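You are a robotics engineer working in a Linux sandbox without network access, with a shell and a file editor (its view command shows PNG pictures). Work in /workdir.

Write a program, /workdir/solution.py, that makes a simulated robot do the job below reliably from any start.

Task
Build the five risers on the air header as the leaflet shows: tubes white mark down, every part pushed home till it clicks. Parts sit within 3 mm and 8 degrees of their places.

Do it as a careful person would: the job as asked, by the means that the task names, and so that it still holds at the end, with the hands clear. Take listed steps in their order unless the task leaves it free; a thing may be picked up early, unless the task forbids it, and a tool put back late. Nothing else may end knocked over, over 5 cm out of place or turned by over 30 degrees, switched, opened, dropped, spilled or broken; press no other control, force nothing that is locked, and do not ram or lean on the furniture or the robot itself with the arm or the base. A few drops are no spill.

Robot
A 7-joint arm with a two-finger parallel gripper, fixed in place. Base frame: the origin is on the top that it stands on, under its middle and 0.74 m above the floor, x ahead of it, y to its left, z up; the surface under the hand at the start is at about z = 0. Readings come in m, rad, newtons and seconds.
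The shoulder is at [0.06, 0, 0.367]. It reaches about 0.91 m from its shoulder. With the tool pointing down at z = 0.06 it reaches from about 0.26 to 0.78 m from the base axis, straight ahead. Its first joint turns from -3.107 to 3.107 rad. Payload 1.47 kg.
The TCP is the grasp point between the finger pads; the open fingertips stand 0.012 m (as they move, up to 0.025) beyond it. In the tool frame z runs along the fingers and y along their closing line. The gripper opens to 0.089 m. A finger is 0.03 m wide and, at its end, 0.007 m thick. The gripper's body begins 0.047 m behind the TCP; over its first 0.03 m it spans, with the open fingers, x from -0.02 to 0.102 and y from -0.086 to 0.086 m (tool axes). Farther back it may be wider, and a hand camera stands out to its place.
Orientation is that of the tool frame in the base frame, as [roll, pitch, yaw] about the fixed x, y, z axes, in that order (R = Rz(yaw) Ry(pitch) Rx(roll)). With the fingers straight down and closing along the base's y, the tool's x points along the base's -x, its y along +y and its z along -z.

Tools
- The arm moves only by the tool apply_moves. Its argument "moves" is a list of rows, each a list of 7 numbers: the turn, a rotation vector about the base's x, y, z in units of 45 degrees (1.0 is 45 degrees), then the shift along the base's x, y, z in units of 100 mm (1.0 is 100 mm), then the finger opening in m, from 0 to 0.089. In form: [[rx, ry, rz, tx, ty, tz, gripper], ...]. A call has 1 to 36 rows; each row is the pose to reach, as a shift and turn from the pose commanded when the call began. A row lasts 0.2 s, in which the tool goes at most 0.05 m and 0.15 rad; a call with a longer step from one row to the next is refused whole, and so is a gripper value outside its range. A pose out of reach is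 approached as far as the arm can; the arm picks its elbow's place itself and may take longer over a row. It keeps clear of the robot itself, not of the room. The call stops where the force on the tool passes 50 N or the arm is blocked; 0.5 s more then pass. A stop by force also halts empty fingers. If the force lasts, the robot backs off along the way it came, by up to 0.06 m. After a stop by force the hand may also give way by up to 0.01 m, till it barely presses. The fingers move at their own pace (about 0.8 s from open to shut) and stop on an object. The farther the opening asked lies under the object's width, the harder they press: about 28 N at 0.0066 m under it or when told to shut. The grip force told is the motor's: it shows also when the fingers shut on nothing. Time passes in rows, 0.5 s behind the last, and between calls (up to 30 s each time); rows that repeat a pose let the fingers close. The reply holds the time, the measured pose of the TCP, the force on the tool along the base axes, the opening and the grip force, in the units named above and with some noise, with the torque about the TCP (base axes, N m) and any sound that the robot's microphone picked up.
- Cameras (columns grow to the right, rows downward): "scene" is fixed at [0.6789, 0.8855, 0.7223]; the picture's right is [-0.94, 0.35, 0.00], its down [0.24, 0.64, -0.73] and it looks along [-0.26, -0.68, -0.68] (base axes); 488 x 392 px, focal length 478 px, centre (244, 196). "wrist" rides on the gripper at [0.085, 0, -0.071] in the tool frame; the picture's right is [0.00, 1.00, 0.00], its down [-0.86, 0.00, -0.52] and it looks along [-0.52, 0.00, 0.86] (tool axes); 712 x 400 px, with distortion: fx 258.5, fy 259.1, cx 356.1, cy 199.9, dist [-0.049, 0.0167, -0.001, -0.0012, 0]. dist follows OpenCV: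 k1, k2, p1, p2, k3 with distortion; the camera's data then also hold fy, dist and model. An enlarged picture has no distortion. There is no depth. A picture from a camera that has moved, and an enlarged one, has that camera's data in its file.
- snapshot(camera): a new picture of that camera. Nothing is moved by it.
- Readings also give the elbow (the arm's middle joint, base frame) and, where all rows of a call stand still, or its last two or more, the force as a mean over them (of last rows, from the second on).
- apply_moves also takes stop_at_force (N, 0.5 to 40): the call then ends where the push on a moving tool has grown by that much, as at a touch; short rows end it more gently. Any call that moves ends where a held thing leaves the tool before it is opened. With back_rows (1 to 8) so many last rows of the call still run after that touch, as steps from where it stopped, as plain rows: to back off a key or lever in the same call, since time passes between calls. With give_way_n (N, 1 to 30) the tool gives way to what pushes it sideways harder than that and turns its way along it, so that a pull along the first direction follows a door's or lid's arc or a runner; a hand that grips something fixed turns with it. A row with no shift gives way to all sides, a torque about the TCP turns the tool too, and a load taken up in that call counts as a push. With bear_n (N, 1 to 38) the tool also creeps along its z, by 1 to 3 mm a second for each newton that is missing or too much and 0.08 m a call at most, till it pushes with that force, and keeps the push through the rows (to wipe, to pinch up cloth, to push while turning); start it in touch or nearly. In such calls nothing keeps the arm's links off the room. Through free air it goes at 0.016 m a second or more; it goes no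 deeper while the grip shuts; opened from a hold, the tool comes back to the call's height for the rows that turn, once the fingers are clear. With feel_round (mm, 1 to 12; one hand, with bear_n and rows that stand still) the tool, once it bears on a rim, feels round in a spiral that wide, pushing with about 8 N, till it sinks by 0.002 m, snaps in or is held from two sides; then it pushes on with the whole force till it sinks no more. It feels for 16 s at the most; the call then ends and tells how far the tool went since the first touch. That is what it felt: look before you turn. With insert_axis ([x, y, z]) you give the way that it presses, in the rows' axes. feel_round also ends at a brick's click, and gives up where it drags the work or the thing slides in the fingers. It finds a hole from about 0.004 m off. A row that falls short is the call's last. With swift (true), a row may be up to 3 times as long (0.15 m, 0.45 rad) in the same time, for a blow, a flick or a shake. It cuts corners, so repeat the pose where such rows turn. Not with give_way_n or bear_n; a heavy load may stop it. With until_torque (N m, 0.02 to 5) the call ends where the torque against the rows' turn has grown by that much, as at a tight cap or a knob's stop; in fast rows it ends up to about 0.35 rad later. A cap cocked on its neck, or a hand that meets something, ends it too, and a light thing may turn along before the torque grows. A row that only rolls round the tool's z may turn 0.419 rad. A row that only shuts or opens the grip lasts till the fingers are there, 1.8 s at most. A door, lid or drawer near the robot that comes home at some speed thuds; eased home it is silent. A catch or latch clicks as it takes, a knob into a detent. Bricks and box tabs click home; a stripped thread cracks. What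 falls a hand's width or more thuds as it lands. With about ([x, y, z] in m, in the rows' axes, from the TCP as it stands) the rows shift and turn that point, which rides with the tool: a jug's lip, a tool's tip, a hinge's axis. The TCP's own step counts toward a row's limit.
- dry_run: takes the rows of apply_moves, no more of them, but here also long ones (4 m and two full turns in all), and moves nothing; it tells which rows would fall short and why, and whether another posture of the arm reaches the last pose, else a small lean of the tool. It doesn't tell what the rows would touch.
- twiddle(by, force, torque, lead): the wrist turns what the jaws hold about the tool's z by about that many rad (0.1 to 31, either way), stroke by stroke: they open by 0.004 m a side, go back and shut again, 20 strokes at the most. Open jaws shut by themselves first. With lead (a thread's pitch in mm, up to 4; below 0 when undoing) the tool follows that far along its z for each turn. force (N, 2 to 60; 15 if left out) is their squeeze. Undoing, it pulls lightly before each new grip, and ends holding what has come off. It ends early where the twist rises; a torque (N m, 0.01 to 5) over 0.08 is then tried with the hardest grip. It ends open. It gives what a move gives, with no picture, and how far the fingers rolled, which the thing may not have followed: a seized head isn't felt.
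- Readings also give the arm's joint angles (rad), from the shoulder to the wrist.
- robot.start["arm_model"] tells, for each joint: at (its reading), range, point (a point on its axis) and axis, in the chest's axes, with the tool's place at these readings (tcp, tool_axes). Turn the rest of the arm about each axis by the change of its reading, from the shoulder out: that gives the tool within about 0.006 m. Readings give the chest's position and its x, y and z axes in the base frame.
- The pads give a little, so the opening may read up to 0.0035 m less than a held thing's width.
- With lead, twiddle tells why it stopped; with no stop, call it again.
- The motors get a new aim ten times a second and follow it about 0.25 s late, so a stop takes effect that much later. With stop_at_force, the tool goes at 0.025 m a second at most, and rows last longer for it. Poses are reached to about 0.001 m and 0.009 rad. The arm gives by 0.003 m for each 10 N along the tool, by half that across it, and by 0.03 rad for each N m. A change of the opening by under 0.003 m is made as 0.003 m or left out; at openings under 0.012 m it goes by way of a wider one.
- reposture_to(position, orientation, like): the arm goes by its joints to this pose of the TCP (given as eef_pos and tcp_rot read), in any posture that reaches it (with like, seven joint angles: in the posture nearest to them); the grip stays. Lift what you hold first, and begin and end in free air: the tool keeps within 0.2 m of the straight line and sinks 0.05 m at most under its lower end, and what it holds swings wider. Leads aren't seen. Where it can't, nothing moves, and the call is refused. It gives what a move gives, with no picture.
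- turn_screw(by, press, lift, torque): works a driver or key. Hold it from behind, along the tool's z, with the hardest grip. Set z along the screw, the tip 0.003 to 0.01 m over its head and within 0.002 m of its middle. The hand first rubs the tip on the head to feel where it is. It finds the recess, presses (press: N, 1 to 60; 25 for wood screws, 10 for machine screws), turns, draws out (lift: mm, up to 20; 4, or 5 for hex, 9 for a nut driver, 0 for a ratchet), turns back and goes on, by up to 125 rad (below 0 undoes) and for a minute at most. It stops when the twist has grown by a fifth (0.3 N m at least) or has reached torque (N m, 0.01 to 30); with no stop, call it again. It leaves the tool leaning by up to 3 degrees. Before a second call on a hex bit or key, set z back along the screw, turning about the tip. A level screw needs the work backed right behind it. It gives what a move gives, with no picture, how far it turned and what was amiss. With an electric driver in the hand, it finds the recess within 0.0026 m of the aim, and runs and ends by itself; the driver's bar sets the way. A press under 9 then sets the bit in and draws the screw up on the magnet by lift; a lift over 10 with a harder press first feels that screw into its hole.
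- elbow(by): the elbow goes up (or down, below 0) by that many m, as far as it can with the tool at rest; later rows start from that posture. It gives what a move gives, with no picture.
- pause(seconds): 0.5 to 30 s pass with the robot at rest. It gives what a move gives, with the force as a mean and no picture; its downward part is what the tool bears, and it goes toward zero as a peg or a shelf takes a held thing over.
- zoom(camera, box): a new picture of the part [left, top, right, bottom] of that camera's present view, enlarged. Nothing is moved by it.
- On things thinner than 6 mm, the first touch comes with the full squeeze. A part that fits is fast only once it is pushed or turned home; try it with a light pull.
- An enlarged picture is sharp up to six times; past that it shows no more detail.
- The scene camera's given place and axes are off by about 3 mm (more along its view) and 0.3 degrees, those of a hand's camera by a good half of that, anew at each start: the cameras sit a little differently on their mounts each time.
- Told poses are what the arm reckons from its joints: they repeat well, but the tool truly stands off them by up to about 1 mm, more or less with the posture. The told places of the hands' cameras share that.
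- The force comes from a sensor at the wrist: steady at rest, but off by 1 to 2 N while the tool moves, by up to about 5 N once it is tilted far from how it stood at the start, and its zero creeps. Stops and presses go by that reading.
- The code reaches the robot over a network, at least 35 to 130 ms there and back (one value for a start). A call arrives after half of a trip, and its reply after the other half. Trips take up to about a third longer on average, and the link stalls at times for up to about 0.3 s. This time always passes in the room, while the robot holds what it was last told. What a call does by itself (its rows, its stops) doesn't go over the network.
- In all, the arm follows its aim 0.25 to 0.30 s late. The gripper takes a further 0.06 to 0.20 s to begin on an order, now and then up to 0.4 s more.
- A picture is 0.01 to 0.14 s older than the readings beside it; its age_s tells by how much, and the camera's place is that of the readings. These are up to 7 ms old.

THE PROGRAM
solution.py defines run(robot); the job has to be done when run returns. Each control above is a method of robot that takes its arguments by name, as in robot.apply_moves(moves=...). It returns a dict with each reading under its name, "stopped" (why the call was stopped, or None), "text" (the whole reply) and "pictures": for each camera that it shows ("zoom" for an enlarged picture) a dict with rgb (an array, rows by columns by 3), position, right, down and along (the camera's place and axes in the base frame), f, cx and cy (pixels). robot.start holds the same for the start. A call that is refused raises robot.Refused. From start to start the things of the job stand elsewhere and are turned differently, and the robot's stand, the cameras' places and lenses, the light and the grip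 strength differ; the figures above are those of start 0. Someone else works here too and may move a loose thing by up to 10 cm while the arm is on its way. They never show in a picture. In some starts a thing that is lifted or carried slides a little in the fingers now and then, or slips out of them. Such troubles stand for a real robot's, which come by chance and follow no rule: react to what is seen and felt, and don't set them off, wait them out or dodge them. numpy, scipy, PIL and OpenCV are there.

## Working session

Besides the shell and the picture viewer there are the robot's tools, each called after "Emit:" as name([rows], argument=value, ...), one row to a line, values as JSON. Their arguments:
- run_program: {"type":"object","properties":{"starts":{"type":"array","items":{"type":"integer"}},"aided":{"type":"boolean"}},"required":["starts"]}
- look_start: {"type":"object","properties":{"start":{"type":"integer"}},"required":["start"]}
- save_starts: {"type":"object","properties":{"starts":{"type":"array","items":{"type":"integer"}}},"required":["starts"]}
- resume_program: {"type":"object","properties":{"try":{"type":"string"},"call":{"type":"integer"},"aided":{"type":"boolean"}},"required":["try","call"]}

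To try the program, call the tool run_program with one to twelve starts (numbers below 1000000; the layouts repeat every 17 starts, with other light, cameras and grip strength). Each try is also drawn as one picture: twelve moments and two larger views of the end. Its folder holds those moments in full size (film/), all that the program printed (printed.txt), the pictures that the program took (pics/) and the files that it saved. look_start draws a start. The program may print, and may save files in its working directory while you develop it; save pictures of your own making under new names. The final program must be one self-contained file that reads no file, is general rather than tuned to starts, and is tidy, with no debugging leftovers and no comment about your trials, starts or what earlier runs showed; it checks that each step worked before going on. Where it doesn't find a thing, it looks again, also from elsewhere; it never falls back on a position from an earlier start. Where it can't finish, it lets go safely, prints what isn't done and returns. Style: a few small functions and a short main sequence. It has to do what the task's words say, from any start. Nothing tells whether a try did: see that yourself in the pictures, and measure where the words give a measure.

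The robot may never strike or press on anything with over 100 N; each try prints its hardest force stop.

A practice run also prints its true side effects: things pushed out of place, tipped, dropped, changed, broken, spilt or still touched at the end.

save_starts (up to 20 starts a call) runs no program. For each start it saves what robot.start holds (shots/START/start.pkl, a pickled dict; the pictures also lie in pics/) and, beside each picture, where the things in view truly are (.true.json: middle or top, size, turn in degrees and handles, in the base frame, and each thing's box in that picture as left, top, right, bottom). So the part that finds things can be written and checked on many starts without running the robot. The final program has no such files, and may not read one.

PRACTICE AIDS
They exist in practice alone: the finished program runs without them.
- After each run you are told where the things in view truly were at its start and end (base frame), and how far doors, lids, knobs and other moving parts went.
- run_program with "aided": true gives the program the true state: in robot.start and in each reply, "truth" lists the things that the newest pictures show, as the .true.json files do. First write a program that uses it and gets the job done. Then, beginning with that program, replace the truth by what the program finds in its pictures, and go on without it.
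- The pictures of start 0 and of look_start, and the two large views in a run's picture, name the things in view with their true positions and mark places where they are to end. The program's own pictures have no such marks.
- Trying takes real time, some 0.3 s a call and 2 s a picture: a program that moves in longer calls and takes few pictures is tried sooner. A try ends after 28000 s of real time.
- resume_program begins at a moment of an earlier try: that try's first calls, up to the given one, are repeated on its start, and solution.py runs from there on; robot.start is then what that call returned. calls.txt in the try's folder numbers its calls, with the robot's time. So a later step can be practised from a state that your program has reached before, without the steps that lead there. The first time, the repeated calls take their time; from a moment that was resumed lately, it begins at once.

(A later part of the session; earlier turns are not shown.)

```bash
cd /workdir && cat src/20_arm.py src/40_robot.py
```

```text
# ---------------------------------------------------------------- the arm's shape and kinematics

SHOULDER, UPPER_ARM = np.array([0.06, 0, 0.367]), np.array([0.0525, 0, 0.293])
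FOREARM, WRIST = np.array([-0.0775, 0, 0.3425]), np.array([-0.076, 0, 0.2468])
FULL_STRETCH, HALF_TURN = 0.646, turn(Z, np.pi)
LOW = np.array([-2.9, -1.9, -2.9, 0.6, -2.85, -1.4, -2.85])
HIGH = np.array([2.9, 1.9, 2.9, 2.9, 2.85, 2.4, 2.85])
LINK_BALLS = [(link, MM * np.array(balls)) for link, balls in {
    1: [(0, 0, 180, 50)],
    2: [(-52, 0, -100, 50), (-30, 55, -70, 44), (0, 55, 0, 48), (0, 10, 0, 50), (0, -30, 0, 50)],
    3: [(0, -70, 0, 48), (-35, -68, 42, 44), (-70, -65, 85, 44), (-77, 0, 105, 48), (-77, 0, 150, 46)],
    4: [(0, 0, -150, 44), (0, -28, -118, 40), (0, -55, -85, 38), (0, -55, -42, 40), (0, -55, 0, 42)],
    5: [(0, -15, 0, 44), (0, 40, 0, 44), (-38, 32, 0, 42), (-76, 25, 0, 42), (-76, 0, -5, 45), (-76, 0, 30, 45),
        (-76, 0, 62, 45), (-76, 0, 92, 45)]}.items()]
STAND = join(box(-140, 139, -130, 213, 65, 101), rod(0, 66, 113), rod(100, 425, 62, x=60),
             rod(100, 1400, 35, x=-90, y=170))
PAD_LENGTH, PAD_HALF_WIDTH, FULL_OPENING = 0.038, 0.0155, 0.089


def fingertip(opening):
    """How far the fingertips stand beyond the TCP."""
    return np.sqrt(0.055 ** 2 - (opening / 2 - 0.009) ** 2) - 0.030


def finger_balls(opening):
    """Balls that fill both fingers up to their knuckles."""
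    finger = [(x, y, 0, 0) for x in (-15.5, 0, 15.5) for y in (0, 7)]
    finger += [(x, 3.5, -3.5, 3.5) for x in (-12, -6, 0, 6, 12)]
    finger += [(x, 3.5, z, 3.5) for x in (-12, 12) for z in (-10, -17, -25, -34)]
    finger += [(x, 7, z, 7) for x in (-6, 6) for z in (-14, -23, -32)]
    finger += [(x, 9, -44, 9) for x in (-7, 7)]
    finger = MM * np.array(finger) + (0, opening / 2, fingertip(opening), 0)
    return np.r_[finger, finger * (1, -1, 1, 1)]


def hand_shape(opening):
    """Boxes round what the wrist camera sees of the hand."""
    near, tip = opening / 2 / MM, fingertip(opening) / MM
    finger = join(box(-16, 16, near, near + 14, tip - 40, tip), box(-16, 16, near - 6, near + 20, tip - 54, tip - 36),
                  box(-14, 14, 20, near + 42, -60, tip - 45))
    return join(finger, moved(HALF_TURN, finger), box(-24, 24, -52, 52, -70, -46))


def palm_balls(opening):
    """Balls that fill the finger linkage, the gripper's body and the camera."""
    wide = np.interp(opening, (0.012, 0.030, 0.089), (58, 65, 86))
    side = [(0, wide - 10, z, 13) for z in (-50, -68)] + [(0, (wide + opening / MM / 2) / 2, -35, 13)]
    side += [(x, y, -56, 12) for x in (-13, 14) for y in (0, 21, 42)] + [(0, 0, -56, 12), (0, 22, -56, 12)]
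    side += [(0, y, -80, 29) for y in (0, 28)] + [(x, 24, z, 31) for x in (-12, 3) for z in (-112, -138)]
    side += [(-48, 8, z, 18) for z in (-87, -108)]
    side += [(91, 0, -84, 23), (68, 0, -97, 12), (48, 0, -108, 12)]
    side = MM * np.array(side)
    return np.unique(np.r_[side, side * (1, -1, 1, 1)], axis=0)


def links(q):
    """Frames of the six links and of the tool, for joint angles q[..., 7]."""
    frames, pose = [], shift(SHOULDER)
    for joint, offset in enumerate((0 * Z, 0 * Z, UPPER_ARM, 0 * Z, 0 * Z, 0 * Z, 0 * Z)):
        before = {4: FOREARM, 6: WRIST}.get(joint, 0 * Z)
        pose = pose @ shift(before) @ turn((Z, Y)[joint % 2], q[..., joint]) @ shift(offset)
        frames.append(pose)
    return frames[:6] + [pose @ HALF_TURN]


def jacobian(frames):
    tool = frames[6][..., :3, 3]
    pivots = [frames[i][..., :3, 3] for i in (0, 1, 1, 3, 4, 5, 6)]
    axes = [frames[i][..., :3, (2, 1)[i % 2]] for i in range(7)]
    return np.stack([np.concatenate([np.cross(a, tool - p), a], -1) for a, p in zip(axes, pivots)], -1)


def allowed(q):
    return ((q > LOW) & (q < HIGH)).all(-1)


def postures(pose, count=40):
    """Joint angles that reach a tool pose, one set for each of many angles of the last joint."""
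    def about(axis, angle):
        return turn(axis, angle)[..., :3, :3]

    def within(rotation, v):
        return np.einsum('nji,nj->ni', rotation, v)

    q7, branch = np.repeat(np.linspace(LOW[6], HIGH[6], count), 2), np.tile([1, -1], count)
    hand = (pose @ HALF_TURN)[:3, :3] @ about(Z, -q7)
    span = pose[:3, 3] - hand @ WRIST - SHOULDER
    bend = ((span ** 2).sum(1) - UPPER_ARM @ UPPER_ARM - FOREARM @ FOREARM) / 2
    with np.errstate(invalid='ignore'):
        q4 = np.arccos(unit(UPPER_ARM) @ unit(FOREARM)) + np.arccos(bend / np.linalg.norm(UPPER_ARM) / np.linalg.norm(FOREARM))
        seen4, seen6 = about(Y, -q4) @ UPPER_ARM + FOREARM, within(hand, span)
        q6 = branch * np.arccos(seen4[:, 2] / np.hypot(seen6[:, 0], seen6[:, 2])) - np.arctan2(seen6[:, 0], seen6[:, 2])
    q6 = (q6 + np.pi) % (2 * np.pi) - np.pi
    wrist = hand @ about(Y, -q6)
    seen5 = within(wrist, span)
    q5 = np.arctan2(-seen5[:, 1] / seen4[:, 0], seen5[:, 0] / seen4[:, 0])
    arm = wrist @ about(Z, -q5) @ about(Y, -q4)
    q = [np.c_[np.arctan2(s * arm[:, 1, 2], s * arm[:, 0, 2]), s * np.arccos(np.clip(arm[:, 2, 2], -1, 1)),
               np.arctan2(s * arm[:, 2, 1], -s * arm[:, 2, 0]), q4, q5, q6, q7] for s in (1, -1)]
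    q = np.concatenate(q)
    return q[allowed(q)]


def follow(q, pose):
    """Where the joints go when the tool moves straight to a nearby pose; NaN where they can't follow."""
    start = q
    for _ in range(4):
        frames = links(q)
        j, error = jacobian(frames), between(frames[6], pose)
        jt = np.swapaxes(j, -1, -2)
        q = q + (jt @ np.linalg.solve(j @ jt + 1e-5 * np.eye(6), error[..., None]))[..., 0]
    good = (np.abs(error).max(-1) < 0.002) & (np.abs(q - start).max(-1) < 0.6) & allowed(q)
    return q, good


def self_clearance(frames):
    """Least gap between the hand and the upper arm."""
    hand = apply(frames[6], MM * np.array([(0, 0, -20), (0, 0, -100), (70, 0, -85)]))
    upper = apply(frames[1], MM * np.array([(0, 50, 0), (0, 30, 120), (0, 0, 200), (50, 0, 290)]))
    return np.linalg.norm(hand[..., None, :] - upper[..., None, :, :], axis=-1).min((-1, -2)) - 0.13


def arm_clearance(solids, frames, shape=LINK_BALLS):
    """Least gap between the solids and the balls that ride with each link."""
    return np.min([clearance(solids, frames[link], balls) for link, balls in shape], 0)


def hand_clearance(solids, poses, opening):
    return np.minimum(clearance(solids, poses, finger_balls(opening)), clearance(solids, poses, palm_balls(opening)) - 0.003)


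def awkwardness(q):
    """A cost that prefers a high elbow, a bent wrist and joints away from their limits."""
    near_limit = np.maximum(0, 0.5 - np.minimum(q - LOW, HIGH - q)).sum(-1)
    elbow = links(q)[2][..., 2, 3]
    return (4 * (0.66 - elbow) + 2 * near_limit + 0.5 * np.clip(0.4 - q[..., 5], 0, 1)
            + 0.6 * np.maximum(0, np.abs(q[..., 0]) - 1.5) + 1.5 * np.clip(-q[..., 1] - 0.5, 0, 1))


def reach(solids, path, now):
    """The best joint angles for each of a few nearby tool poses, and their cost; None if there are none."""
    q = postures(path[0])
    track = [q]
    for pose in path[1:]:
        if len(q):
            q, good = follow(track[-1], pose)
            track = [earlier[good] for earlier in track + [q]]
            q = track[-1]
    if not len(q):
        return None
    track = np.stack(track, 1)
    gap = np.minimum(arm_clearance(solids, links(track)), self_clearance(links(track))).clip(max=0.03).min(1)
    cost = awkwardness(track).max(1) + 0.12 * np.abs(track[:, 0] - now).sum(1) + 30 * (0.03 - gap)
    best = np.argmin(np.where(gap > 0.008, cost, np.inf))
    return (track[best], cost[best]) if gap[best] > 0.008 else None


class Passage:
    """The room for the arm, as balls that ride with its links, on its way between two postures."""

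    def __init__(self, solids, shape, start, goal):
        self.shape, self.ends = shape, np.array([start, goal])
        nearest = np.min([(distances(solids, apply(links(q)[link], balls[:, :3])) - balls[:, 3]).min(1)
                          for q in self.ends for link, balls in shape], 0)
        ranks = np.digitize(nearest, (-0.004, 0.002, 0.01, 0.025))
        self.groups = [solids[ranks == rank] for rank in set(ranks)]
        self.least = np.minimum(self.gaps(self.ends) - 0.001, 0.7 * self.gaps(self.ends))

    def gaps(self, q):
        """The gaps to the arm itself and to the solids, which are grouped by how near they are at the ends."""
        frames = links(q)
        return np.stack([self_clearance(frames)] + [arm_clearance(group, frames, self.shape) for group in self.groups], -1)

    def free_part(self, a, b):
        """The farthest point towards b that can be reached from a; a gap that is narrow at an end must widen from there."""
        q = np.linspace(a, b, 2 + int(np.linalg.norm(b - a) / 0.035))
        from_ends = np.linalg.norm(q[:, None] - self.ends, axis=-1, keepdims=True)
        needed = np.minimum(0.02, (self.least + from_ends * np.maximum(0.02, -5 * self.least)).min(1))
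        for i in range(0, len(q), 24):
            blocked = np.flatnonzero((self.gaps(q[i:i + 24]) < needed[i:i + 24]).any(1))
            if len(blocked):
                return q[max(0, i + blocked[0] - 3)]
        return b

    def is_free(self, *corners):
        return all(np.array_equal(self.free_part(a, b), b) for a, b in zip(corners, corners[1:]))

    def grow(self, tree, target):
        branch = min(tree, key=lambda nodes: np.linalg.norm(nodes[-1] - target))
        tree.append(branch + [self.free_part(branch[-1], target)])
        return tree[-1][-1]

    def route(self):
        """Corners of a free joint-space path: straight if possible, else from two random trees."""
        start, goal = self.ends
        if self.is_free(start, goal):
            return [start, goal]
        trees = [[start]], [[goal]]
        for attempt in range(500):
            near = start + RANDOM.random() * (goal - start) + RANDOM.normal(size=7) * min(1, 0.25 + 0.01 * attempt)
            near[1] *= RANDOM.uniform(0.3, 1)
            reached = self.grow(trees[attempt % 2], np.clip(near, LOW, HIGH))
            if np.array_equal(self.grow(trees[1 - attempt % 2], reached), reached):
                nodes, path, i = trees[0][-1] + trees[1][-1][-2::-1], [start], 0
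                while i < len(nodes) - 1:
                    i = next(k for k in range(len(nodes) - 1, i, -1) if k == i + 1 or self.is_free(nodes[i], nodes[k]))
                    path.append(nodes[i])
                return path
        raise Setback('no free way for the arm')

    def low_route(self):
        """A route, bent bit by bit so that the hand stays low and near the straight line: what falls then stays near."""
        corners, (first, last) = self.route(), links(self.ends)[6][:, :2, 3]
        path = [q for a, b in zip(corners, corners[1:])
                for q in np.linspace(a, b, 2 + int(np.linalg.norm(b - a) / 0.6))[:-1]] + corners[-1:]

        def cost(a, b):
            hand = links(np.linspace(a, b, 7)[1::2])[6][..., :3, 3]
            share = np.clip((hand[..., :2] - first) @ unit(last - first), 0, np.linalg.norm(last - first))
            aside = np.linalg.norm(hand[..., :2] - first - share[..., None] * unit(last - first), axis=-1)
            length = np.linalg.norm(b - a, axis=-1)
            return length * (0.12 * length + (np.maximum(0.09, hand[..., 2]) + np.maximum(0.04, aside)).mean(0))

        for spread, i in itertools.product(np.linspace(0.12, 0.04, 14), range(1, len(path) - 1)):
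            before, after = path[i - 1], path[i + 1]
            tried = np.clip(path[i] + spread * RANDOM.normal(size=(150, 7)) * RANDOM.random((150, 1)), LOW, HIGH)
            tried[0] = path[i]
            costs = cost(before, tried) + cost(tried, after)
            tried = tried[np.argsort(costs)[:min(20, (costs < costs[0] - 0.0005).sum())]]
            roomy = tried[self.gaps(tried).min(1) > 0.02][:2] if len(tried) else []
            path[i] = next((q for q in roomy if self.is_free(before, q, after)), path[i])
        return path


# ---------------------------------------------------------------- moving the robot

class Arm:
    """The robot's controls, with poses as matrices."""

    def __init__(self, robot):
        self.robot, self.clicks, self.opening, self.load = robot, 0, FULL_OPENING, None
        self.note(robot.start)
        pictures = robot.start['pictures']
        self.sizes = {camera: np.array(picture['rgb'].shape[1::-1]) for camera, picture in pictures.items()}
        self.focal = pictures['wrist']['f']
        self.camera = inv(self.pose) @ camera_pose(pictures['wrist'])

    def note(self, reply):
        """Takes in a reply; the part in the hand, if any, moves along."""
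        pose = frame(reply['eef_pos'], Rotation.from_euler('xyz', reply['tcp_rot']).as_matrix())
        if self.load:
            self.load.pose = pose @ inv(self.pose) @ self.load.pose
        self.reply, self.q, self.pose = reply, np.array(reply['joint angles']), pose
        self.clicks += any('heard' in line and 'snap' in line for line in reply['text'].splitlines())
        if self.load and (reply['opening'] < 0.005 or 'left the tool' in (reply['stopped'] or '')):
            self.load = None
            raise Setback('the part slipped out of the fingers')
        return reply

    def nudge(self, step, rest=0, pace=0.04, **options):
        """Shifts and turns the tool by step, in rows of at most pace, and rests there for some rows."""
        count = int(np.ceil(max(1e-6, np.linalg.norm(step[:3]) / pace, np.linalg.norm(step[3:]) / 0.14)))
        shares = np.minimum(1, np.arange(1, count + rest + 1) / count)
        rows = [[*(share * step[3:] * 4 / np.pi).tolist(), *(share * step[:3] * 10).tolist(), float(self.opening)]
                for share in shares]
        return self.note(self.robot.apply_moves(moves=rows, **options))

    def move(self, pose, **options):
        return self.nudge(between(self.pose, pose), **options)

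    def grip(self, opening):
        self.opening = min(opening, FULL_OPENING)
        return self.nudge(np.zeros(6))['opening']

    def force(self):
        return np.array(self.nudge(np.zeros(6), rest=1)['mean force'])

    def swing(self, q, pose):
        angles = Rotation.from_matrix(pose[:3, :3]).as_euler('xyz')
        reply = self.note(self.robot.reposture_to(position=pose[:3, 3].tolist(), orientation=angles.tolist(), like=q.tolist()))
        if reply['stopped']:
            raise Setback(reply['stopped'])

    def trace(self, corners, pose):
        """Follows a joint-space path in short swings; False if the arm refuses or strays from it."""
        for a, b in zip(corners, corners[1:]):
            done, stride = 0, 1 / max(1, np.ceil(np.abs(b - a).max() / 0.6))
            while done < 1:
                for share in np.minimum(1, done + stride * np.array([1.0001, 0.5, 0.25, 1.3])):
                    q = a + share * (b - a)
                    try:
                        self.swing(q, pose if b is corners[-1] and share == 1 else links(q)[6])
                        break
                    except self.robot.Refused:
                        continue
                else:
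                    return False
                done = share
                if np.abs(links(self.q)[3] - links(q)[3]).max() > 0.12:
                    return False
        return True

    def travel(self, solids, q, pose):
        """Takes the arm and its load round the solids to a posture, and lets it come to rest."""
        opening = self.reply['opening']
        shape = LINK_BALLS + [(6, finger_balls(opening)), (6, palm_balls(opening) + (0, 0, 0, 0.003))]
        shape += [(6, self.load.skin(self.pose))] if self.load else []
        for _ in range(4):
            passage = Passage(join(solids, CLUTTER), shape, self.q, q)
            if self.trace(passage.low_route() if self.load else passage.route(), pose) or is_near(self.pose, pose, 0.004, 0.02):
                return self.nudge(np.zeros(6))
        raise Setback('the arm would not take the way planned')

    def picture(self, camera, middle, zoom):
        """An enlarged picture round a point, given as shares of the camera's width and height."""
        half = 0.5 / zoom
        middle = np.clip(middle, half, 1 - half)
        bounds = np.r_[middle - half, middle + half] * np.tile(self.sizes[camera] - 0.01, 2)
        picture = self.robot.zoom(camera=camera, box=np.maximum(bounds, 0).tolist())['pictures']['zoom']
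        view = View(picture, self.pose @ self.camera if camera == 'wrist' else camera_pose(picture))
        view.explain(moved(self.pose, hand_shape(self.reply['opening'])), 0)
        return view

    def close_up(self, point, width):
        """A wrist picture that spans about width at a point."""
        x, y, z = apply(inv(self.pose @ self.camera), point[None])[0]
        size = self.sizes['wrist']
        zoom = np.clip(size[1] * z / self.focal / width, 1, 6)
        return self.picture('wrist', 0.5 + self.focal * np.array([x, y]) / z / size, zoom)

    def panorama(self):
        """All that the wrist camera sees, in four enlarged pictures."""
        return [self.picture('wrist', np.array(middle), 2) for middle in itertools.product((0.25, 0.75), repeat=2)]

    def overlook(self, solids, point, distance, lean, earlier=()):
        """Takes the wrist camera to look at a point, in as different a way from earlier tool poses as is easy."""
        poses = np.array([shift(point) @ turn(Z, side) @ turn(Y, tilt) @ turn(Z, roll - side) @ turn(X, np.pi)
                          @ shift(-distance * Z) @ inv(self.camera)
                          for tilt in (lean, lean + 0.35) for side in circle(8) for roll in circle(8)])
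        eyes = (poses @ self.camera)[:, :3, 3]
        sight = shift(point + np.linspace(0.3, 1, 12)[:, None, None] * (eyes - point))
        poses = poses[(clearance(solids, sight, np.zeros((1, 4))).min(0) > 0.012)
                      & (hand_clearance(solids, poses, self.opening) > 0.02)]
        options = []
        for pose in poses[RANDOM.permutation(len(poses))]:
            found = reach(solids, [pose], self.q)
            if found:
                steps = [between(other @ self.camera, pose @ self.camera) for other in earlier]
                novelty = min([min(1.6, np.linalg.norm(step[3:])) + 8 * np.linalg.norm(step[:3]) for step in steps], default=0)
                aslant = np.linalg.norm((pose @ self.camera)[:2, 2])
                options.append((found[1] - 1.5 * novelty + 2 * aslant, found[0][0], pose))
            if len(options) == 40:
                break
        if not options:
            raise Setback('no place to look from')
        self.travel(solids, *min(options, key=lambda option: option[0])[1:])
```

```bash
cd /workdir && cat src/50_view.py src/60_plan.py
```

```text
# ---------------------------------------------------------------- pictures

def camera_pose(picture):
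    axes = Rotation.from_matrix(np.c_[picture['right'], picture['down'], picture['along']])
    return frame(picture['position'], axes.as_matrix())


def colour_labels(rgb):
    """The colour class of each pixel; the wooden table is OTHER."""
    red, green, blue = np.moveaxis(np.log(rgb + 8), -1, 0)
    warm, yellow, light = red - green, green - blue, rgb.max(-1)
    dim = light / np.clip(np.percentile(light[::4, ::4], 80), 120, 255)
    tests = {BLUE: (warm + yellow < -0.3) & (yellow < 0.08), GREEN: (warm < -0.2) & (yellow > 0.08),
             RED: (warm > 0.45) & (yellow < 0.1 + 0.25 * warm), GOLD: (yellow > 0.59) & (warm < 0.5) & (light > 50),
             DARK: dim < np.where(warm + yellow < 0.35, 0.48, 0.25), PALE: warm + yellow < 0.25}
    return np.select(list(tests.values()), list(tests), OTHER).astype(np.uint8)


class View:
    """A picture without distortion, and where it was taken from."""

    def __init__(self, picture, pose):
        self.pose, self.focal, self.centre = pose, picture['f'], np.array([picture['cx'], picture['cy']]) - 0.5
        self.smooth = cv2.GaussianBlur(picture['rgb'].astype(np.float32), (0, 0), 0.7)
        self.labels = colour_labels(self.smooth)
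        self.unexplained = self.labels.copy()

    @property
    def eye(self):
        return self.pose[:3, 3]

    def project(self, points):
        seen = (points - self.eye) @ self.pose[:3, :3]
        return self.centre + self.focal * seen[..., :2] / np.maximum(seen[..., 2:], 1e-3)

    def rays(self, pixels):
        flat = (pixels - self.centre) / self.focal
        return unit(np.concatenate([flat, np.ones_like(flat[..., :1])], -1)) @ self.pose[:3, :3].T

    def label_at(self, pixels, labels=None):
        labels = self.labels if labels is None else labels
        u, v = np.moveaxis(np.rint(pixels).astype(int), -1, 0)
        inside = (u >= 0) & (v >= 0) & (u < labels.shape[1]) & (v < labels.shape[0])
        return np.where(inside, labels[v * inside, u * inside], UNSEEN)

    def shows(self, point):
        pixel, size = self.project(point), np.array(self.labels.shape[::-1])
        return (np.abs(pixel - size / 2) < size / 2 + 0.02 * self.focal / np.linalg.norm(point - self.eye)).all()

    def explain(self, solids, margin):
        """Marks what the solids, grown by a margin, cover in the picture as known."""
        solids = solids.copy()
        solids['half'] += margin
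        for points in hull_points(solids):
            points = np.linspace(points[:16], points[16:], 12).reshape(-1, 3)
            points = points[(points - self.eye) @ self.pose[:3, 2] > 0.02]
            if len(points) > 2:
                cv2.fillConvexPoly(self.unexplained, cv2.convexHull(np.rint(self.project(points)).astype(np.int32)), UNSEEN)

    def on_level(self, pixels, height):
        rays = self.rays(pixels)
        return self.eye + rays * (height - self.eye[2]) / np.minimum(rays[..., 2:], -0.05)


# ---------------------------------------------------------------- finding the bench and the leaflet

def on_table(spots):
    """Poses for rows of x, y and heading."""
    return shift(spots * (1, 1, 0)) @ turn(Z, spots[..., 2])


def match(view, marks, spots):
    """The place on the table, near one of the spots, where marks (point, colour, weight) fit best, and how well."""
    points, colours, weights = (np.array(column) for column in zip(*marks))

    def score(tried):
        return (view.label_at(view.project(apply(on_table(tried), points))) == colours) @ weights / weights.clip(0).sum()

    best = spots[np.concatenate([score(some) for some in np.array_split(spots, 1 + len(spots) // 5000)]).argmax()]
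    for spread in (1, 0.7, 0.5):
        tried = best + spread * RANDOM.normal(size=(1500, 3)) * (0.004, 0.004, 0.02)
        scores = score(tried)
        best = tried[np.argsort(-scores)[:30]].mean(0)
    return on_table(best), scores.max()


def find_bench(view):
    """The header's frame, from the pattern of its blue ports and the tubes in the rack."""
    rim = 0.008 * np.c_[np.cos(circle(4)), np.sin(circle(4)), np.zeros(4)]
    marks = [(point, BLUE, 1) for port in PORTS for point in apply(port, rim - 0.001 * Z)]
    marks += [(port[:3, 3] + side * 0.03 * X, BLUE, -2) for port in PORTS for side in (-1, 1)]
    marks += [(slot[:3, 3] + height * Z, BLUE, 1) for _, slot in RACK for height in (0.028, 0.046)]
    blue = np.argwhere(view.labels == BLUE)[::3, ::-1]
    middles = view.on_level(blue, 0.05)[:, :2]
    spots = [(x, y, heading) for x, y in middles[np.linalg.norm(middles, axis=1) < 1] for heading in circle(180)]
    return match(view, marks, np.array(spots + [(0, 0, 0)]))


def find_leaflet(view, bench):
    """The frame of the leaflet's lower edge, from the risers drawn on it."""
    tall = {BLUE: (72, 90, 107, 168, 183), DARK: (123, 152), GOLD: (251,), PALE: (283,)}
    columns = [{BLUE: (70, 82, 133, 145), DARK: (182,), PALE: (215, 260)}, tall, {BLUE: (67, 85, 102), DARK: (122,), PALE: (145, 240)},
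               tall, {BLUE: (70, 82, 135, 149), DARK: (164,), GOLD: (186,), PALE: (220, 260)}]
    marks = [(apply(CARD, MM * np.array([(81.5 * i - 185.5 + side, 0, z)]))[0], colour, 1)
             for i, column in enumerate(columns) for colour in column for z in column[colour] for side in [2.5 * (-1) ** z]]
    spots = np.mgrid[-0.3:0.2:0.006, 0.04:0.42:0.006, -0.6:0.6:0.04].reshape(3, -1).T
    spots = np.c_[apply(bench, spots * (1, 1, 0))[:, :2], spots[:, 2] + np.arctan2(bench[1, 0], bench[0, 0])]
    return match(view, marks, spots)


# ---------------------------------------------------------------- planning grasps

BACK = shift(-0.06 * Z)
DOWNWARD = turn(X, np.pi)
PITCHES, ROLLS = np.radians(np.arange(0, 181, 15)), 24


def pad_lines(width, pitch):
    """Ways for the pads to cross a rod along z at a pitch, from its +x side.

    Each is a tool pose, the lowest and highest points of the rod that the pads cover, and a cost.
    """
    sin, cos, tip, heights = np.sin(pitch), np.cos(pitch), fingertip(width), np.arange(-0.06, 0.06, 0.0005)
    slant = PAD_HALF_WIDTH * abs(cos)
    for bite in (0.0045, 0.007, slant + 0.010 * sin, max(0.013, 2 * slant * min(1, 1.5 * sin))):
        aside = slant + tip * sin - bite
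        across, along = -aside * cos - heights * sin, aside * sin - heights * cos
        covered = heights[(np.abs(across) < PAD_HALF_WIDTH) & (along < tip) & (along > tip - PAD_LENGTH)]
        yield shift(aside * X) @ turn(Y, pitch) @ DOWNWARD, covered[0], covered[-1], 120 * max(0, 0.010 - bite)


def blindness(grasps):
    """A cost for grasps in which the camera sees the part end on."""
    return (grasps[..., 2, :3] @ unit(Z - X)) ** 4


@functools.cache
def firm_grasps(kind):
    """Groups of grasps square to a round stretch: (shut and open width), tool poses in the part's frame, costs."""
    laps, groups = MM * np.array([7.5, 9, 10.5, 12, 15, 18, 22, 27, 33]), []
    for (low, high, width), pitch in itertools.product(kind.grips, PITCHES):
        options = [(shift(height * Z) @ pose, min(high, height + last) - max(low, height + first), cost)
                   for pose, first, last, cost in pad_lines(width, pitch) for height in np.r_[high - laps - first, low + laps - last]]
        poses, contacts, costs = (np.array(column) for column in zip(*options))
        good = (contacts > 0.007) & (hand_clearance(kind.body, poses, width + 0.001) > 0)
        poses, costs = poses[good], (costs + 100 * np.maximum(0, 0.018 - contacts))[good]
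        groups += [((width, width + 0.010), turned, costs + blindness(turned)) for turned in (poses, poses @ HALF_TURN) if good.any()]
    return groups


def stance_costs(solids, tools, jaws, soft=False):
    """How ill each tool pose suits for gripping or letting go; where the hand has no room it is infinite, or if soft, steep."""
    wrists = (tools @ shift(-WRIST[2] * Z))[..., :3, 3]
    gaps, room = np.full((2,) + tools.shape[:-2], -0.02)
    along = ((wrists - SHOULDER) * tools[..., :3, 2]).sum(-1)
    stretch = np.hypot(along, np.linalg.norm(np.cross(wrists - SHOULDER, tools[..., :3, 2]), axis=-1) + WRIST[0])
    near = (wrists[..., 2] > 0.07) & (stretch < FULL_STRETCH + 0.03 * soft)
    gaps[near] = clearance(solids, tools[near], np.r_[finger_balls(jaws[0]), finger_balls(jaws[1])])
    near = gaps > (-0.006 if soft else 0.0012)
    room[near] = clearance(solids, tools[near], palm_balls(jaws[1]))
    outward = (tools[..., :3, 3] - SHOULDER) * (1, 1, 0)
    easy = unit(unit(outward) * np.clip(np.linalg.norm(outward, axis=-1, keepdims=True) / 0.3 - 1.6, -0.3, 1.5) - Z)
    costs = 1 - (tools[..., :3, 2] * easy).sum(-1) + 300 * np.maximum(0, 0.004 - gaps) + 60 * np.maximum(0, 0.02 - room)
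    if soft:
        return costs + 3000 * np.maximum(0, [0.0025 - gaps, 0.0065 - room, 0.2 * (stretch + 0.004 - FULL_STRETCH)]).sum(0)
    return np.where(room > 0.005, costs, np.inf)


def rolls_of(part):
    """Turns about a part's axis in even steps, from the one that brings its x uppermost."""
    return turn(Z, np.arctan2(part.pose[2, 1], part.pose[2, 0]) + circle(ROLLS))


def rough_group(solids, part, jaws, by_ends):
    """Grasps from a random search; they may be shallow or askew, but serve to fetch a part from an awkward place."""
    kind, tip = part.kind, fingertip(jaws[0])
    half = kind.length / 2 if by_ends else 0

    def rated(figures, side):
        roll, skew, pitch, station, across, offset, bite = np.moveaxis(figures, -1, 0)
        grasps = (kind.middle @ turn(Z, roll) @ shift(station[..., None] * Z) @ turn(X, skew + side) @ turn(Y, np.pi / 2 + pitch)
                  @ DOWNWARD @ shift(np.stack([across, offset, bite + 0.014 - tip], -1)))
        depth = np.minimum(PAD_HALF_WIDTH - np.abs(across), bite + 0.014 - max(half, kind.radius) * np.abs(grasps[..., 2, 2] * np.sin(skew)))
        squeeze = np.maximum(0, 0.003 - hand_clearance(kind.body, grasps, jaws[1]))
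        return grasps, (2 + 3 * np.abs(np.sin(2 * skew)) + 40 * np.abs(station) + 120 * np.maximum(0, 0.010 - depth)
                        + 3000 * np.maximum(0, 0.004 - depth) + 1500 * squeeze + blindness(grasps))

    def total(figures, side):
        grasps, costs = rated(figures, side)
        return costs + stance_costs(solids, part.pose @ rolls_of(part)[0] @ grasps, jaws, soft=True)

    bounds = np.array([np.pi, 0.5, np.pi / 2, (kind.length / 2 - 0.005) * (not by_ends), 0.0115, 0.003, 0.010])
    figures, sides = bounds * RANDOM.uniform(-1, 1, (3000, 7)), np.pi * (RANDOM.integers(2, size=3000) + by_ends / 2)
    best = np.argsort(total(figures, sides))[:12]
    figures, sides = figures[best], sides[best]
    for spread in 0.85 ** np.arange(14):
        steps = spread * RANDOM.normal(size=(30, 12, 7)) * (0.15, 0.15, 0.2, 0.006, 0.004, 0.001, 0.003)
        tried = np.r_[figures[None], np.clip(figures + steps, -bounds, bounds)]
        figures = tried[total(tried, sides).argmin(0), np.arange(12)]
    figures[:, 0] -= np.round(figures[:, 0] * ROLLS / 2 / np.pi) * 2 * np.pi / ROLLS
    grasps, costs = rated(figures, sides)
    return jaws, grasps[costs < 8], costs[costs < 8]


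def rough_grasps(solids, part):
    """Groups of grasps on the flanks and on the ends of a part."""
    solids, kind = join(solids, moved(part.pose, part.kind.handle)), part.kind
    return [rough_group(solids, part, (shut, min(FULL_OPENING, shut + spare)), by_ends)
            for by_ends, shut in enumerate((2 * kind.radius, kind.length)) for spare in (0.007, 0.011)]


def lifted(tool, pose):
    """The tool's pose once the part at a pose is clear: straight up if it stands, else also back along the fingers."""
    return shift(0.05 * Z) @ tool if abs(pose[2, 2]) > 0.9 else shift(0.025 * Z) @ tool @ BACK


def has_room(solids, tool, other, opening):
    """Whether the hand can shift from one pose to another."""
    return hand_clearance(solids, shift(np.linspace(0, 1, 7)[:, None] * (other - tool)[:3, 3]) @ tool, opening).min() > 0.001


def best_stance(solids, poses, grasp, costs, jaws, now):
    """Cost, index and postures (backed off, there, lifted) for the part's pose that suits the arm best; or None."""
    found = []
    for i in np.argsort(costs):
        if len(found) == 3 or not np.isfinite(costs[i]):
            break
        tool = poses[i] @ grasp
        path = [tool @ BACK, tool, lifted(tool, poses[i])]
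        way = reach(solids, path, now)
        if way and has_room(solids, tool, path[0], jaws[1]) and has_room(solids, tool, path[2], jaws[0]):
            found.append((costs[i] + way[1], i, way[0]))
    return min(found, key=lambda stance: stance[0], default=None)


Plan = collections.namedtuple('Plan', 'cost part jaws grasp pick_q place place_q')


def plan_move(solids, part, groups, goals, now):
    """The best Plan to bring a part to one of the goals, which are its poses as held from its +x side; or None."""
    rolls, around = rolls_of(part), join(solids, moved(part.pose, part.kind.handle))
    options, plans = [], []
    for jaws, grasps, costs in groups:
        picks = stance_costs(around, part.pose @ rolls @ grasps[:, None], jaws)
        some = np.flatnonzero(np.isfinite(picks).any(1))
        some = some[np.argsort(costs[some] + picks[some].min(1))[:20]]
        places = stance_costs(solids, goals @ grasps[some, None], jaws)
        totals = costs[some] + picks[some].min(1) + places.min(1)
        options += [(totals[i], costs[some[i]], jaws, grasps[some[i]], picks[some[i]], places[i]) for i in np.argsort(totals)[:3]]
    for total, cost, jaws, grasp, picks, places in sorted(options, key=lambda option: option[0]):
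        if len(plans) == 8 or not np.isfinite(total):
            break
        pick = best_stance(around, part.pose @ rolls, grasp, picks, jaws, now)
        place = pick and best_stance(solids, goals, grasp, places, jaws, pick[2][2])
        if place:
            plans.append(Plan(cost + pick[0] + place[0], part, jaws, rolls[pick[1]] @ grasp, pick[2][0],
                              goals[place[1]] @ grasp, place[2][2]))
    return min(plans, key=lambda plan: plan.cost, default=None)


def plan_twist(solids, part, angle, now):
    """A Plan to take a seated part from above, with its handle in view, and turn it about its axis; or None."""
    width, plans = 2 * part.kind.radius, []
    for grasp in turn(Z, circle(12)) @ shift((part.kind.length - 0.011 + fingertip(width)) * Z) @ DOWNWARD:
        path = part.pose @ turn(Z, np.linspace(0, angle, 9)) @ grasp
        way = reach(solids, [path[0] @ BACK, *path, path[-1] @ BACK], now)
        if way and hand_clearance(solids, path, width + 0.010).min() > 0.003:
            plans.append(Plan(way[1] + grasp[1, 0], part, (width, width + 0.010), grasp, way[0][0], None, None))
    return min(plans, key=lambda plan: plan.cost, default=None)
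```

```bash
cd /workdir && cat src/65_shop.py; cat tmp/t6.py; cat dev/hook.py
```

```text
# ---------------------------------------------------------------- what is known of the workplace

class Shop:
    """Where the bench and the leaflet are, which parts are loose, and which are fast on each riser's port."""

    def __init__(self, bench, leaflet):
        self.leaflet, self.surveyed, self.astray = moved(inv(bench) @ leaflet, LEAFLET), False, None
        self.anchor(bench)

    def anchor(self, bench):
        self.bench, self.loose = bench, [Part(KINDS[name], bench @ slot, 'racked') for name, slot in RACK]
        self.fast = [[Part(PORT, bench @ port @ shift(-PORT.length * Z), 'fast')] for port in PORTS]

    def parts(self):
        return sum(self.fast, self.loose)

    def solids(self, without=None):
        """All that the robot must keep clear of."""
        unknown = NOTHING if self.surveyed else box(-330, 480, -250, 280, 0, 60)
        fixed = moved(self.bench, join(HEADER, BOARDS, PEGS, TABLE, ROOM, self.leaflet, unknown))
        return join(STAND, fixed, *[moved(part.pose, part.kind.hull) for part in self.parts() if part is not without])

    def scenery(self):
        """The fixed things that may hide a part, or look like one."""
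        return join(STAND, moved(self.bench, join(HEADER, ROOM[1:3], self.leaflet[:1])))

    def vantages(self):
        """Spots of the table to look at; the first five cover the places where the parts are laid out."""
        return apply(self.bench, np.array([(x, y, 0) for x, y in VANTAGES]))

    def unfinished(self):
        return [riser for riser in range(len(RISERS)) if self.to_come(riser)]

    def to_come(self, riser):
        return [KINDS[name] for name in RISERS[riser][len(self.fast[riser]) - 1:]]

    def seat(self, riser):
        """The pose that the riser's next part has when it is home."""
        top = self.fast[riser][-1]
        return top.pose @ shift((top.kind.length - self.to_come(riser)[0].sink) * Z)

    def missing(self):
        """The kinds that are still needed and whose place is not known."""
        needed = collections.Counter(kind for riser in self.unfinished() for kind in self.to_come(riser))
        return list((needed - collections.Counter(part.kind for part in self.loose)).elements())

    def berths(self):
        """The parts that would stand in the rack's empty slots and on the unfinished risers."""
        parts = [Part(KINDS[name], self.bench @ slot, 'racked') for name, slot in RACK]
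        for riser in self.unfinished():
            kind, seat = self.to_come(riser)[0], self.seat(riser)
            parts += [Part(kind, SEATED @ seat, 'seated'), Part(kind, shift(kind.sink * Z) @ seat)]
        return [part for part in parts if all(part.distance(other) > 0.02 for other in self.loose)]

    def forget(self, part):
        """The part's place is no longer certain; the next search begins where it was last."""
        self.loose, self.astray = [other for other in self.loose if other is not part], part

    def fasten(self, riser):
        """The riser's next part has clicked."""
        part = Part(self.to_come(riser)[0], self.seat(riser), 'fast')
        self.loose = [other for other in self.loose if other.kind is not part.kind or other.distance(part) > 0.02]
        self.fast[riser].append(part)

    def lay_bys(self, part, height):
        """Poses for a part lying at a height over two free and handy spots of the table."""
        spots = apply(self.bench, np.mgrid[-0.2:0.44:0.02, -0.15:0.2:0.02, 0:1].reshape(3, -1).T)
        solids = self.solids(part)
        solids = join(solids[solids['pose'][:, 2, 3] > -0.05], moved(self.bench, box(-165, 165, -40, 40, 0, 100)))
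        room = np.minimum(distances(solids, spots + 0.01 * Z).min(0), distances(solids, spots + 0.2 * Z).min(0) - 0.08)
        merit = np.minimum(room, 0.08) - 0.3 * np.abs(np.linalg.norm((spots - SHOULDER)[:, :2], axis=1) - 0.5)
        lying = shift(height * Z) @ part.kind.resting(circle(12))[0]
        lying[:, :2, 3] -= (lying @ part.kind.middle)[:, :2, 3]
        best = np.argsort(-merit - 0.01 * RANDOM.random(len(spots)))[:2]
        return (shift(spots[best, None]) @ lying).reshape(-1, 4, 4)


# ---------------------------------------------------------------- looking

WHOLE = np.array([0.5, 0.5]), 1
# How far a part may be shifted and turned from where it is thought to be: as a rule, and at worst.
PLAY = {'racked': [(0.001, 0.001, 0.0003, 0.005, 0.005, 0.005)],
        'resting': [(0.002, 0.002, 0.0003, 0.01, 0.01, 0.08), (0.004, 0.004, 0.002, 0.06, 0.06, 0.15)],
        'held': [(0.0015, 0.0003, 0.0015, 0.01, 0.04, 0.01), (0.005, 0.0005, 0.005, 0.03, 0.15, 0.03)],
        'seated': [(0.0008, 0.0008, 0.001, 0.01, 0.01, 0.03)],
        'fast': [(0.001, 0.001, 0.0002, 0.002, 0.002, 0.002)]}


def find_workplace(arm):
    """The bench and the leaflet, roughly; the arm goes elsewhere, high over the table, until they show."""
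    for heading in (-0.9, 0, 0.9, None):
        for camera in ('scene', 'wrist'):
            view = arm.picture(camera, *WHOLE)
            bench, bench_score = find_bench(view)
            leaflet, leaflet_score = find_leaflet(view, bench)
            if bench_score > 0.65 and leaflet_score > 0.55:
                return Shop(bench, leaflet)
        if heading is not None:
            spot = apply(turn(Z, heading), np.array([(0.45, 0, 0.3)]))[0]
            arm.overlook(join(STAND, box(-1500, 1500, -1500, 1500, -200, 280)), spot, 0.25, 0)
    raise Setback('the header and the leaflet are not to be seen')


def measure_bench(arm, shop):
    """Measures the header, and the camera's place on the hand, from close views of the ports."""
    arm.overlook(shop.solids(), shop.bench[:3, 3], 0.33, 0)
    bench, score = find_bench(arm.picture('wrist', *WHOLE))
    if score > 0.6 and np.abs(between(shop.bench, bench)).max() < 0.06:
        shop.anchor(bench)
    ports, shots = [(shop.bench @ port)[:3, 3] for port in PORTS], []
    for _ in range(4):
        arm.overlook(shop.solids(), ports[2], 0.22, 0.4, [tool for tool, _ in shots])
        shots += [(arm.pose, arm.close_up(port, 0.07)) for port in ports]
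    bench, camera, weight = calibrate(shots, shop.bench, arm.camera)
    if weight < 100:
        raise Setback('the ports could not be measured')
    arm.camera = camera
    shop.anchor(bench)
    return shop


def in_line(solids, eye, part, reach, margin):
    """The solids near the lines from an eye to a part, drawn out by a factor."""
    aims = apply(part.pose, np.outer((0, 0.5, 1), part.kind.length * Z))
    return solids[distances(solids, np.linspace(eye, eye + reach * (aims - eye), 60).reshape(-1, 3)).min(1) < margin]


def sighting(arm, shop, views, part):
    """The pose, near a part's, at which views from one place show it best, and how well, up to 1."""
    kind, eye, axes = part.kind, views[0].eye, arm.pose[:3, :3] if part is arm.load else np.eye(3)
    others = join(moved(shop.bench, RACK_TOP), *[other.rods for other in shop.parts() + [arm.load] if other not in (part, None)])
    others, scenery = in_line(others, eye, part, 2, kind.radius + 0.008), shop.scenery()
    for view in views:
        view.explain(in_line(scenery[~scenery['round']], eye, part, 0.85, 0.002), 0)
    best = part.pose, -1
    for play in PLAY[part.state]:
        if best[1] < 0.4:
            found = best_fit(views, kind, part.pose, play, axes, others)
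            best = found if found[1] > best[1] + 0.1 else best
    if best[1] < 0.15 or part.state == 'fast':
        return best
    pose = fit(views, kind, with_handle(views, kind, best[0], others), PLAY[part.state][0], axes, others)[0] if len(kind.handle) else best[0]
    return by_mark(views, kind, pose, 0.04), best[1]


def inspect(arm, shop, part):
    """A part's pose from a close look; None if it is not where it is thought to be."""
    pose, share = sighting(arm, shop, [arm.close_up(part.middle, part.kind.length + 0.04)], part)
    return pose if share > 0.15 else None


def check_on(arm, shop, part):
    """Corrects a loose part's pose from a close look."""
    pose = inspect(arm, shop, part)
    if pose is None:
        shop.forget(part)
        raise Setback(f'the {part.kind.name} is not where it was thought to be')
    part.pose = pose


def look_over(arm, shop, spot, lean=0.0, earlier=()):
    """Views of the table round a spot; parts that are gone are forgotten, and parts found in a berth are noted."""
    try:
        arm.overlook(shop.solids(), spot, 0.33 - 0.1 * lean, lean, earlier)
    except Setback:
        return []
    views = arm.panorama()
    for part in shop.loose + shop.berths():
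        near, known = [view for view in views if view.shows(part.middle)], part in shop.loose
        aslant = unit(views[0].eye - part.middle)[2] < 0.94
        if near and (known or aslant and part.kind in shop.missing()):
            pose, share = sighting(arm, shop, near, part)
            if known and share < 0.08 and agreement(near, part)[1] < -0.2:
                shop.loose.remove(part)
            elif not known and share > 0.35:
                shop.loose.append(Part(part.kind, pose, part.state))
    return views


def pick_out(shop, views):
    """Notes the missing parts that the views show; a valve that has hardly moved keeps its way round."""
    for view in views:
        view.explain(join(shop.scenery(), *[part.rods for part in shop.parts()]), 0.0025)
    for part in detect(views, shop.missing(), shop.bench, shop.surveyed):
        astray = shop.astray
        if astray and len(part.kind.handle) and part.distance(astray) < 0.03 and part.pose[:3, 2] @ astray.pose[:3, 2] < 0:
            part.pose = part.pose @ part.kind.end_for_end
        shop.loose.append(part)


def search(arm, shop):
    """Looks at one spot after another, from three sides, until every part that is needed has been found."""
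    spots = shop.vantages()
    if shop.astray:
        last = shop.astray.middle * (1, 1, 0)
        spots = [last, *sorted(spots, key=lambda spot: np.linalg.norm(spot - last))]
    arm.grip(FULL_OPENING)
    for spot in spots:
        views, stands = [], []
        for lean in (0, 0.55, 0.55):
            if shop.missing():
                views += look_over(arm, shop, spot, lean, stands)
                stands.append(arm.pose)
        pick_out(shop, views)
    shop.astray = None


from lib import *
cal=pickle.load(open('tmp/cal.pkl','rb'))
NAMES={'green-banded check valve':'green valve','push-in gauge':'gauge','red-handled valve':'red valve','push-in coupler':'coupler','yellow dust plug':'dust plug','black end cap':'end cap'}
def job(i):
    B,C=cal[i]; F=first(i); L=B@pickle.load(open('tmp/leaf.pkl','rb'))[i]; V=views(i,'survey',C); t=time.time()
    tubes=[Part(KINDS[k],B@p) for k,p in RACK]
    for v in V:
        v.explain(join(moved(B,join(HEADER,ROOM[1:3])),STAND,moved(v.tool,hand_shape(v.opening)),*[p.rods for p in tubes]),.002); v.explain(moved(L,LEAFLET[:1]),.004)
    wanted=[KINDS[n] for r in RISERS for n in r if 'tube' not in n]
    P=detect(V,wanted,B,False); out='%d: %d found %.0fs |'%(i,len(P),time.time()-t)
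    out+=str([k.name for k in set(wanted) if sum(p.kind is k for p in P)<wanted.count(k)])
    T=[t for t in things(i) if t['name'] in NAMES]; ims=[]
    for v in V: v.unexplained=v.labels.copy(); v.explain(join(STAND,moved(v.tool,hand_shape(v.opening)),moved(B,HEADER)),.002)
    for p in sorted(P,key=lambda p:p.kind.name):
        c=[t for t in T if NAMES[t['name']]==p.kind.name]; e=min([np.linalg.norm(A(t['centre'])-p.middle) for t in c]) if c else 0
        tilt=np.degrees(np.arccos(np.clip(p.pose[2,2],-1,1)))
        tt=min(c,key=lambda t:np.linalg.norm(A(t['centre'])-p.middle))['tilt'] if c else 90; sh=agreement(V,p)[1]
        if sh<.45 and 0 or e>(.009 if 'red' in p.kind.name else .0028) or min(abs(tilt-tt),abs(180-tilt-tt)+99*("valve" not in p.kind.name))>(15 if "sil" in p.kind.name else 4): out+=' %s %.2f e%.0f t%.0f/%d z%.0f;'%(p.kind.name[:5],sh,e*1000,tilt,tt,p.middle[2]*1000)
        if len(p.kind.handle): out+=' roll %.0f'%np.degrees(np.arcsin(-p.pose[2,1]))
        v=max([v for v in V if v.shows(p.middle)],key=lambda v:agreement([v],p)[0]); im=show(v,p.rods,.04,size=160)
        cv2.putText(im,'%d %s'%(i,p.kind.name),(2,12),0,.4,(255,255,255)); ims.append(im)
    while len(ims)<11: ims.append(ims[0]*0)
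    return out,ims,[(p.kind.name,p.pose) for p in P]
if __name__=='__main__':
    from multiprocessing import Pool
    S=[int(a) for a in sys.argv[1:]] or range(17)
    with Pool(2) as pool: R=pool.map(job,S,1)
    for r in R: print(r[0])
    mont([im for r in R[:9] for im in r[1]],'tmp/a.png',11)
    if len(R)>9: mont([im for r in R[9:] for im in r[1]],'tmp/b.png',11); pickle.dump([r[2] for r in R],open('tmp/parts.pkl','wb'))


# ---- dev hooks
import signal, time, pickle, traceback
signal.alarm(4500)
np.set_printoptions(precision=3, suppress=True, linewidth=220)
T0 = time.time(); CALLS = [0]; ARM = [None]
def log(*a): print('%4.0f %3d' % (time.time() - T0, CALLS[0]), *a, file=open('log.txt', 'a'))
print_ = print
def mm(v): return str((np.asarray(v) * 1000).round(1))
def tw(v): return mm(v[:3]) + str(np.degrees(v[3:]).round(1))
_init = View.__init__
def init(self, picture, pose): _init(self, picture, pose); self.raw = picture
View.__init__ = init
_picture = Arm.picture
SHOTS = [0]; TAG = ['']; LASTV = [None]
def picture(self, camera, middle, zoom):
    v = _picture(self, camera, middle, zoom); CALLS[0] += 1
    p = dict(v.raw); p['png'] = cv2.imencode('.png', p.pop('rgb'))[1]
    v.number = SHOTS[0]; LASTV[0] = v
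    pickle.dump(dict(p, tool=self.pose, q=self.q, view=v.pose, tag=TAG[0], opening=self.reply['opening']), open('v%03d.pkl' % SHOTS[0], 'wb')); SHOTS[0] += 1
    return v
Arm.picture = picture
_trace = Arm.trace
def trace(self, corners, pose):
    ok = _trace(self, corners, pose)
    if not ok: log('  TRACE FAILED at', self.q, 'goal', corners[-1], len(corners), self.reply['stopped'])
    return ok
Arm.trace = trace
_note = Arm.note
KNOWN = ('time', 'eef_pos', 'tcp_rot', 'contact_force', 'torque', 'opening', 'grip_force', 'joint angles', 'elbow', 'chest position', 'chest axes', "joints allow a turn about the tool's z of", 'mean force', 'mean torque')
def note(self, reply):
    CALLS[0] += 1; ARM[0] = self
    extra = [l for l in reply['text'].split('\n') if l.split(':')[0] not in KNOWN and 'stops so' not in l and l.strip()]
    if extra or TAG[0] in ('bear_down', 'insert', 'take_hold', 'let_go', 'lay_down'):
        log('    %s t=%.0f' % (TAG[0], reply['time']), mm(reply['eef_pos']), 'F', reply.get('mean force', reply['contact_force']), 'T', reply['torque'], 'o', reply['opening'], str(extra)[:260] if extra else '')
    PEAK[0] = max(PEAK[0], reply['contact_force'][2])
    return _note(self, reply)
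Arm.note = note
def tagged(name, before=None, after=None):
    f = globals()[name]
    def g(*a, **k):
        old = TAG[0]; TAG[0] = name
        try:
            s = before(*a, **k) if before else None
            r = f(*a, **k)
            if after: after(s, r, *a, **k)
            return r
        except Setback as e:
            if name in ('add_part', 'search', 'survey'): log('SETBACK in', name, e)
            raise
        except Exception as e:
            if name in ('add_part', 'search', 'survey', 'run'): log('EXC', traceback.format_exc())
            raise
        finally: TAG[0] = old
    globals()[name] = g
def desc(plan):
    g = plan.grasp; T = plan.part.pose @ g
    return '%s at %s b%.0f sk%.0f t%.0f r%.0f cost %.1f jaws %s' % (plan.part.kind.name, mm(plan.part.middle), np.degrees(np.arccos(np.clip(-g[2, 2], -1, 1))) * (1 if g[2, 0] <= 1e-6 else -1), np.degrees(np.arcsin(np.clip(g[2, 1], -1, 1))), np.degrees(np.arccos(np.clip(-T[2, 2], -1, 1))), np.degrees(np.arcsin(T[2, 1])), plan.cost, mm(plan.jaws))
_sighting = sighting
def sighting(arm, shop, views, part):
    pose, share = _sighting(arm, shop, views, part)
    axes = arm.pose[:3, :3] if part is arm.load else np.eye(3)
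    d = between(part.pose @ part.kind.middle, pose @ part.kind.middle); v = views[0]
    if TAG[0] not in ('search', 'survey'):
        log('  look v%03d' % v.number, part.state, part.kind.name, tw(np.r_[d[:3] @ axes, d[3:] @ axes]), 'share %.2f' % share)
        pickle.dump(dict(name=part.kind.name, old=part.pose, new=pose, share=share, state=part.state, held=part is arm.load, bench=shop.bench, leaflet=shop.leaflet,
                         others=[(p.kind.name, p.pose) for p in shop.parts() + [arm.load] if p not in (part, None)]), open('i%03d.pkl' % v.number, 'wb'))
    elif (share < 0.12) == (part in shop.loose) and (share < 0.12 or share > 0.27):
        log('  sight v%03d' % v.number, 'known' if part in shop.loose else 'berth', part.state, part.kind.name, mm(part.middle), 'share %.2f' % share)
    return pose, share
_detect = detect
def detect(views, wanted, bench, fallen):
    t = time.time(); found = _detect(views, wanted, bench, fallen)
    if views and wanted: log('  detect v%03d-v%03d' % (views[0].number, views[-1].number), [k.name for k in wanted][:3], '%.0f s' % (time.time() - t))
    if found: log('  found', '; '.join('%s %s t%.0f' % (p.kind.name, (p.middle * 1000).round().astype(int), np.degrees(np.arccos(np.clip(p.pose[2, 2], -1, 1)))) for p in found))
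    return found
def save(shop, arm): pickle.dump(dict(bench=shop.bench, leaflet=shop.leaflet, camera=arm.camera, q=arm.q, loose=[(p.kind.name, p.pose, p.state) for p in shop.loose], fast=[[(p.kind.name, p.pose) for p in r] for r in shop.fast]), open('s%03d.pkl' % CALLS[0], 'wb'))
tagged('add_part', lambda arm, shop, riser: (save(shop, arm), log('== P%d' % (riser + 1), shop.to_come(riser)[0].name)))
tagged('stand_off', lambda arm, shop, plan: log('  go for', desc(plan)))
tagged('take_hold', None, lambda s, r, arm, shop, plan, tool: log('  held, opening', arm.reply['opening']))
tagged('move_aside', lambda arm, shop, parts: (save(shop, arm), log('  move aside', [p.kind.name for p in parts])))
tagged('search', lambda arm, shop: (save(shop, arm), log('search', [k.name for k in shop.missing()] if shop.surveyed else '')), lambda s, r, arm, shop: shop.missing() and log('  still missing', [k.name for k in shop.missing()]))
tagged('measure_bench', None, lambda s, r, arm, shop: log('bench', mm(shop.bench[:3, 3])))
tagged('face_front', lambda arm, shop, part, seat: log('  twist %.0f' % np.degrees(heading_error(part.pose, seat))), lambda s, r, arm, shop, part, seat: log('  twisted to %.1f' % np.degrees(heading_error(part.pose, seat))))
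AIM = [None]
tagged('aim', None, lambda s, r, *a: AIM.__setitem__(0, (r, CALLS[0])))
tagged('insert', None, lambda s, r, arm, shop, riser: log('  in', 'direct' if CALLS[0] - AIM[0][1] == 2 else 'FELT', mm(between(AIM[0][0], arm.pose)[:3]), 'F', arm.reply['contact_force']))
PEAK = [0]
tagged('bear_down', lambda arm, idle, clicks: (PEAK.__setitem__(0, 0), arm.pose)[1], lambda s, r, arm, idle, clicks: log('  pressed from z', mm(s[2, 3]), 'peak %.0f' % PEAK[0], 'click' if arm.clicks > clicks else 'NO CLICK'))
_cal = calibrate
def calibrate(*a):
    r = _cal(*a); log('cal weight %.0f' % r[2]); return r
tagged('build', None, lambda s, r, arm, shop: (save(shop, arm), log('END', [len(shop.to_come(r)) for r in range(5)], 'sim %.0f' % arm.reply['time'])))
for n in ('survey', 'lay_down', 'let_go', 'carry', 'press', 'run', 'set_down'): tagged(n)
DROP = DROPRATE
DICE = np.random.default_rng(int(time.time() * 1000) % 100000); FUSE = [None]; DROPPED = set(); STEP = [None]
def _armed(s, r, arm, shop, plan, tool):
    if STEP[0] not in DROPPED and plan.place is not None and DICE.random() < DROP * (1.5 if 'tube' in plan.part.kind.name else 1): FUSE[0] = DICE.integers(1, 7)
tagged('take_hold', None, _armed)
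tagged('fetch', lambda arm, shop, riser: STEP.__setitem__(0, (riser, len(shop.fast[riser]))))
_note2 = Arm.note
def note2(self, reply):
    r = _note2(self, reply)
    if FUSE[0] is not None:
        FUSE[0] -= 1
        if self.load is None or FUSE[0] == 0 or TAG[0] == 'insert':
            FUSE[0] = None
            if self.load:
                DROPPED.add(STEP[0]); log('  DROP (practice)', self.load.kind.name, mm(self.load.middle))
                self.robot.apply_moves(moves=[[0] * 6 + [min(0.089, reply['opening'] + 0.008)]] * 4)
                r = _note2(self, self.robot.apply_moves(moves=[[0] * 6 + [0.0]]))
    return r
Arm.note = note2
```

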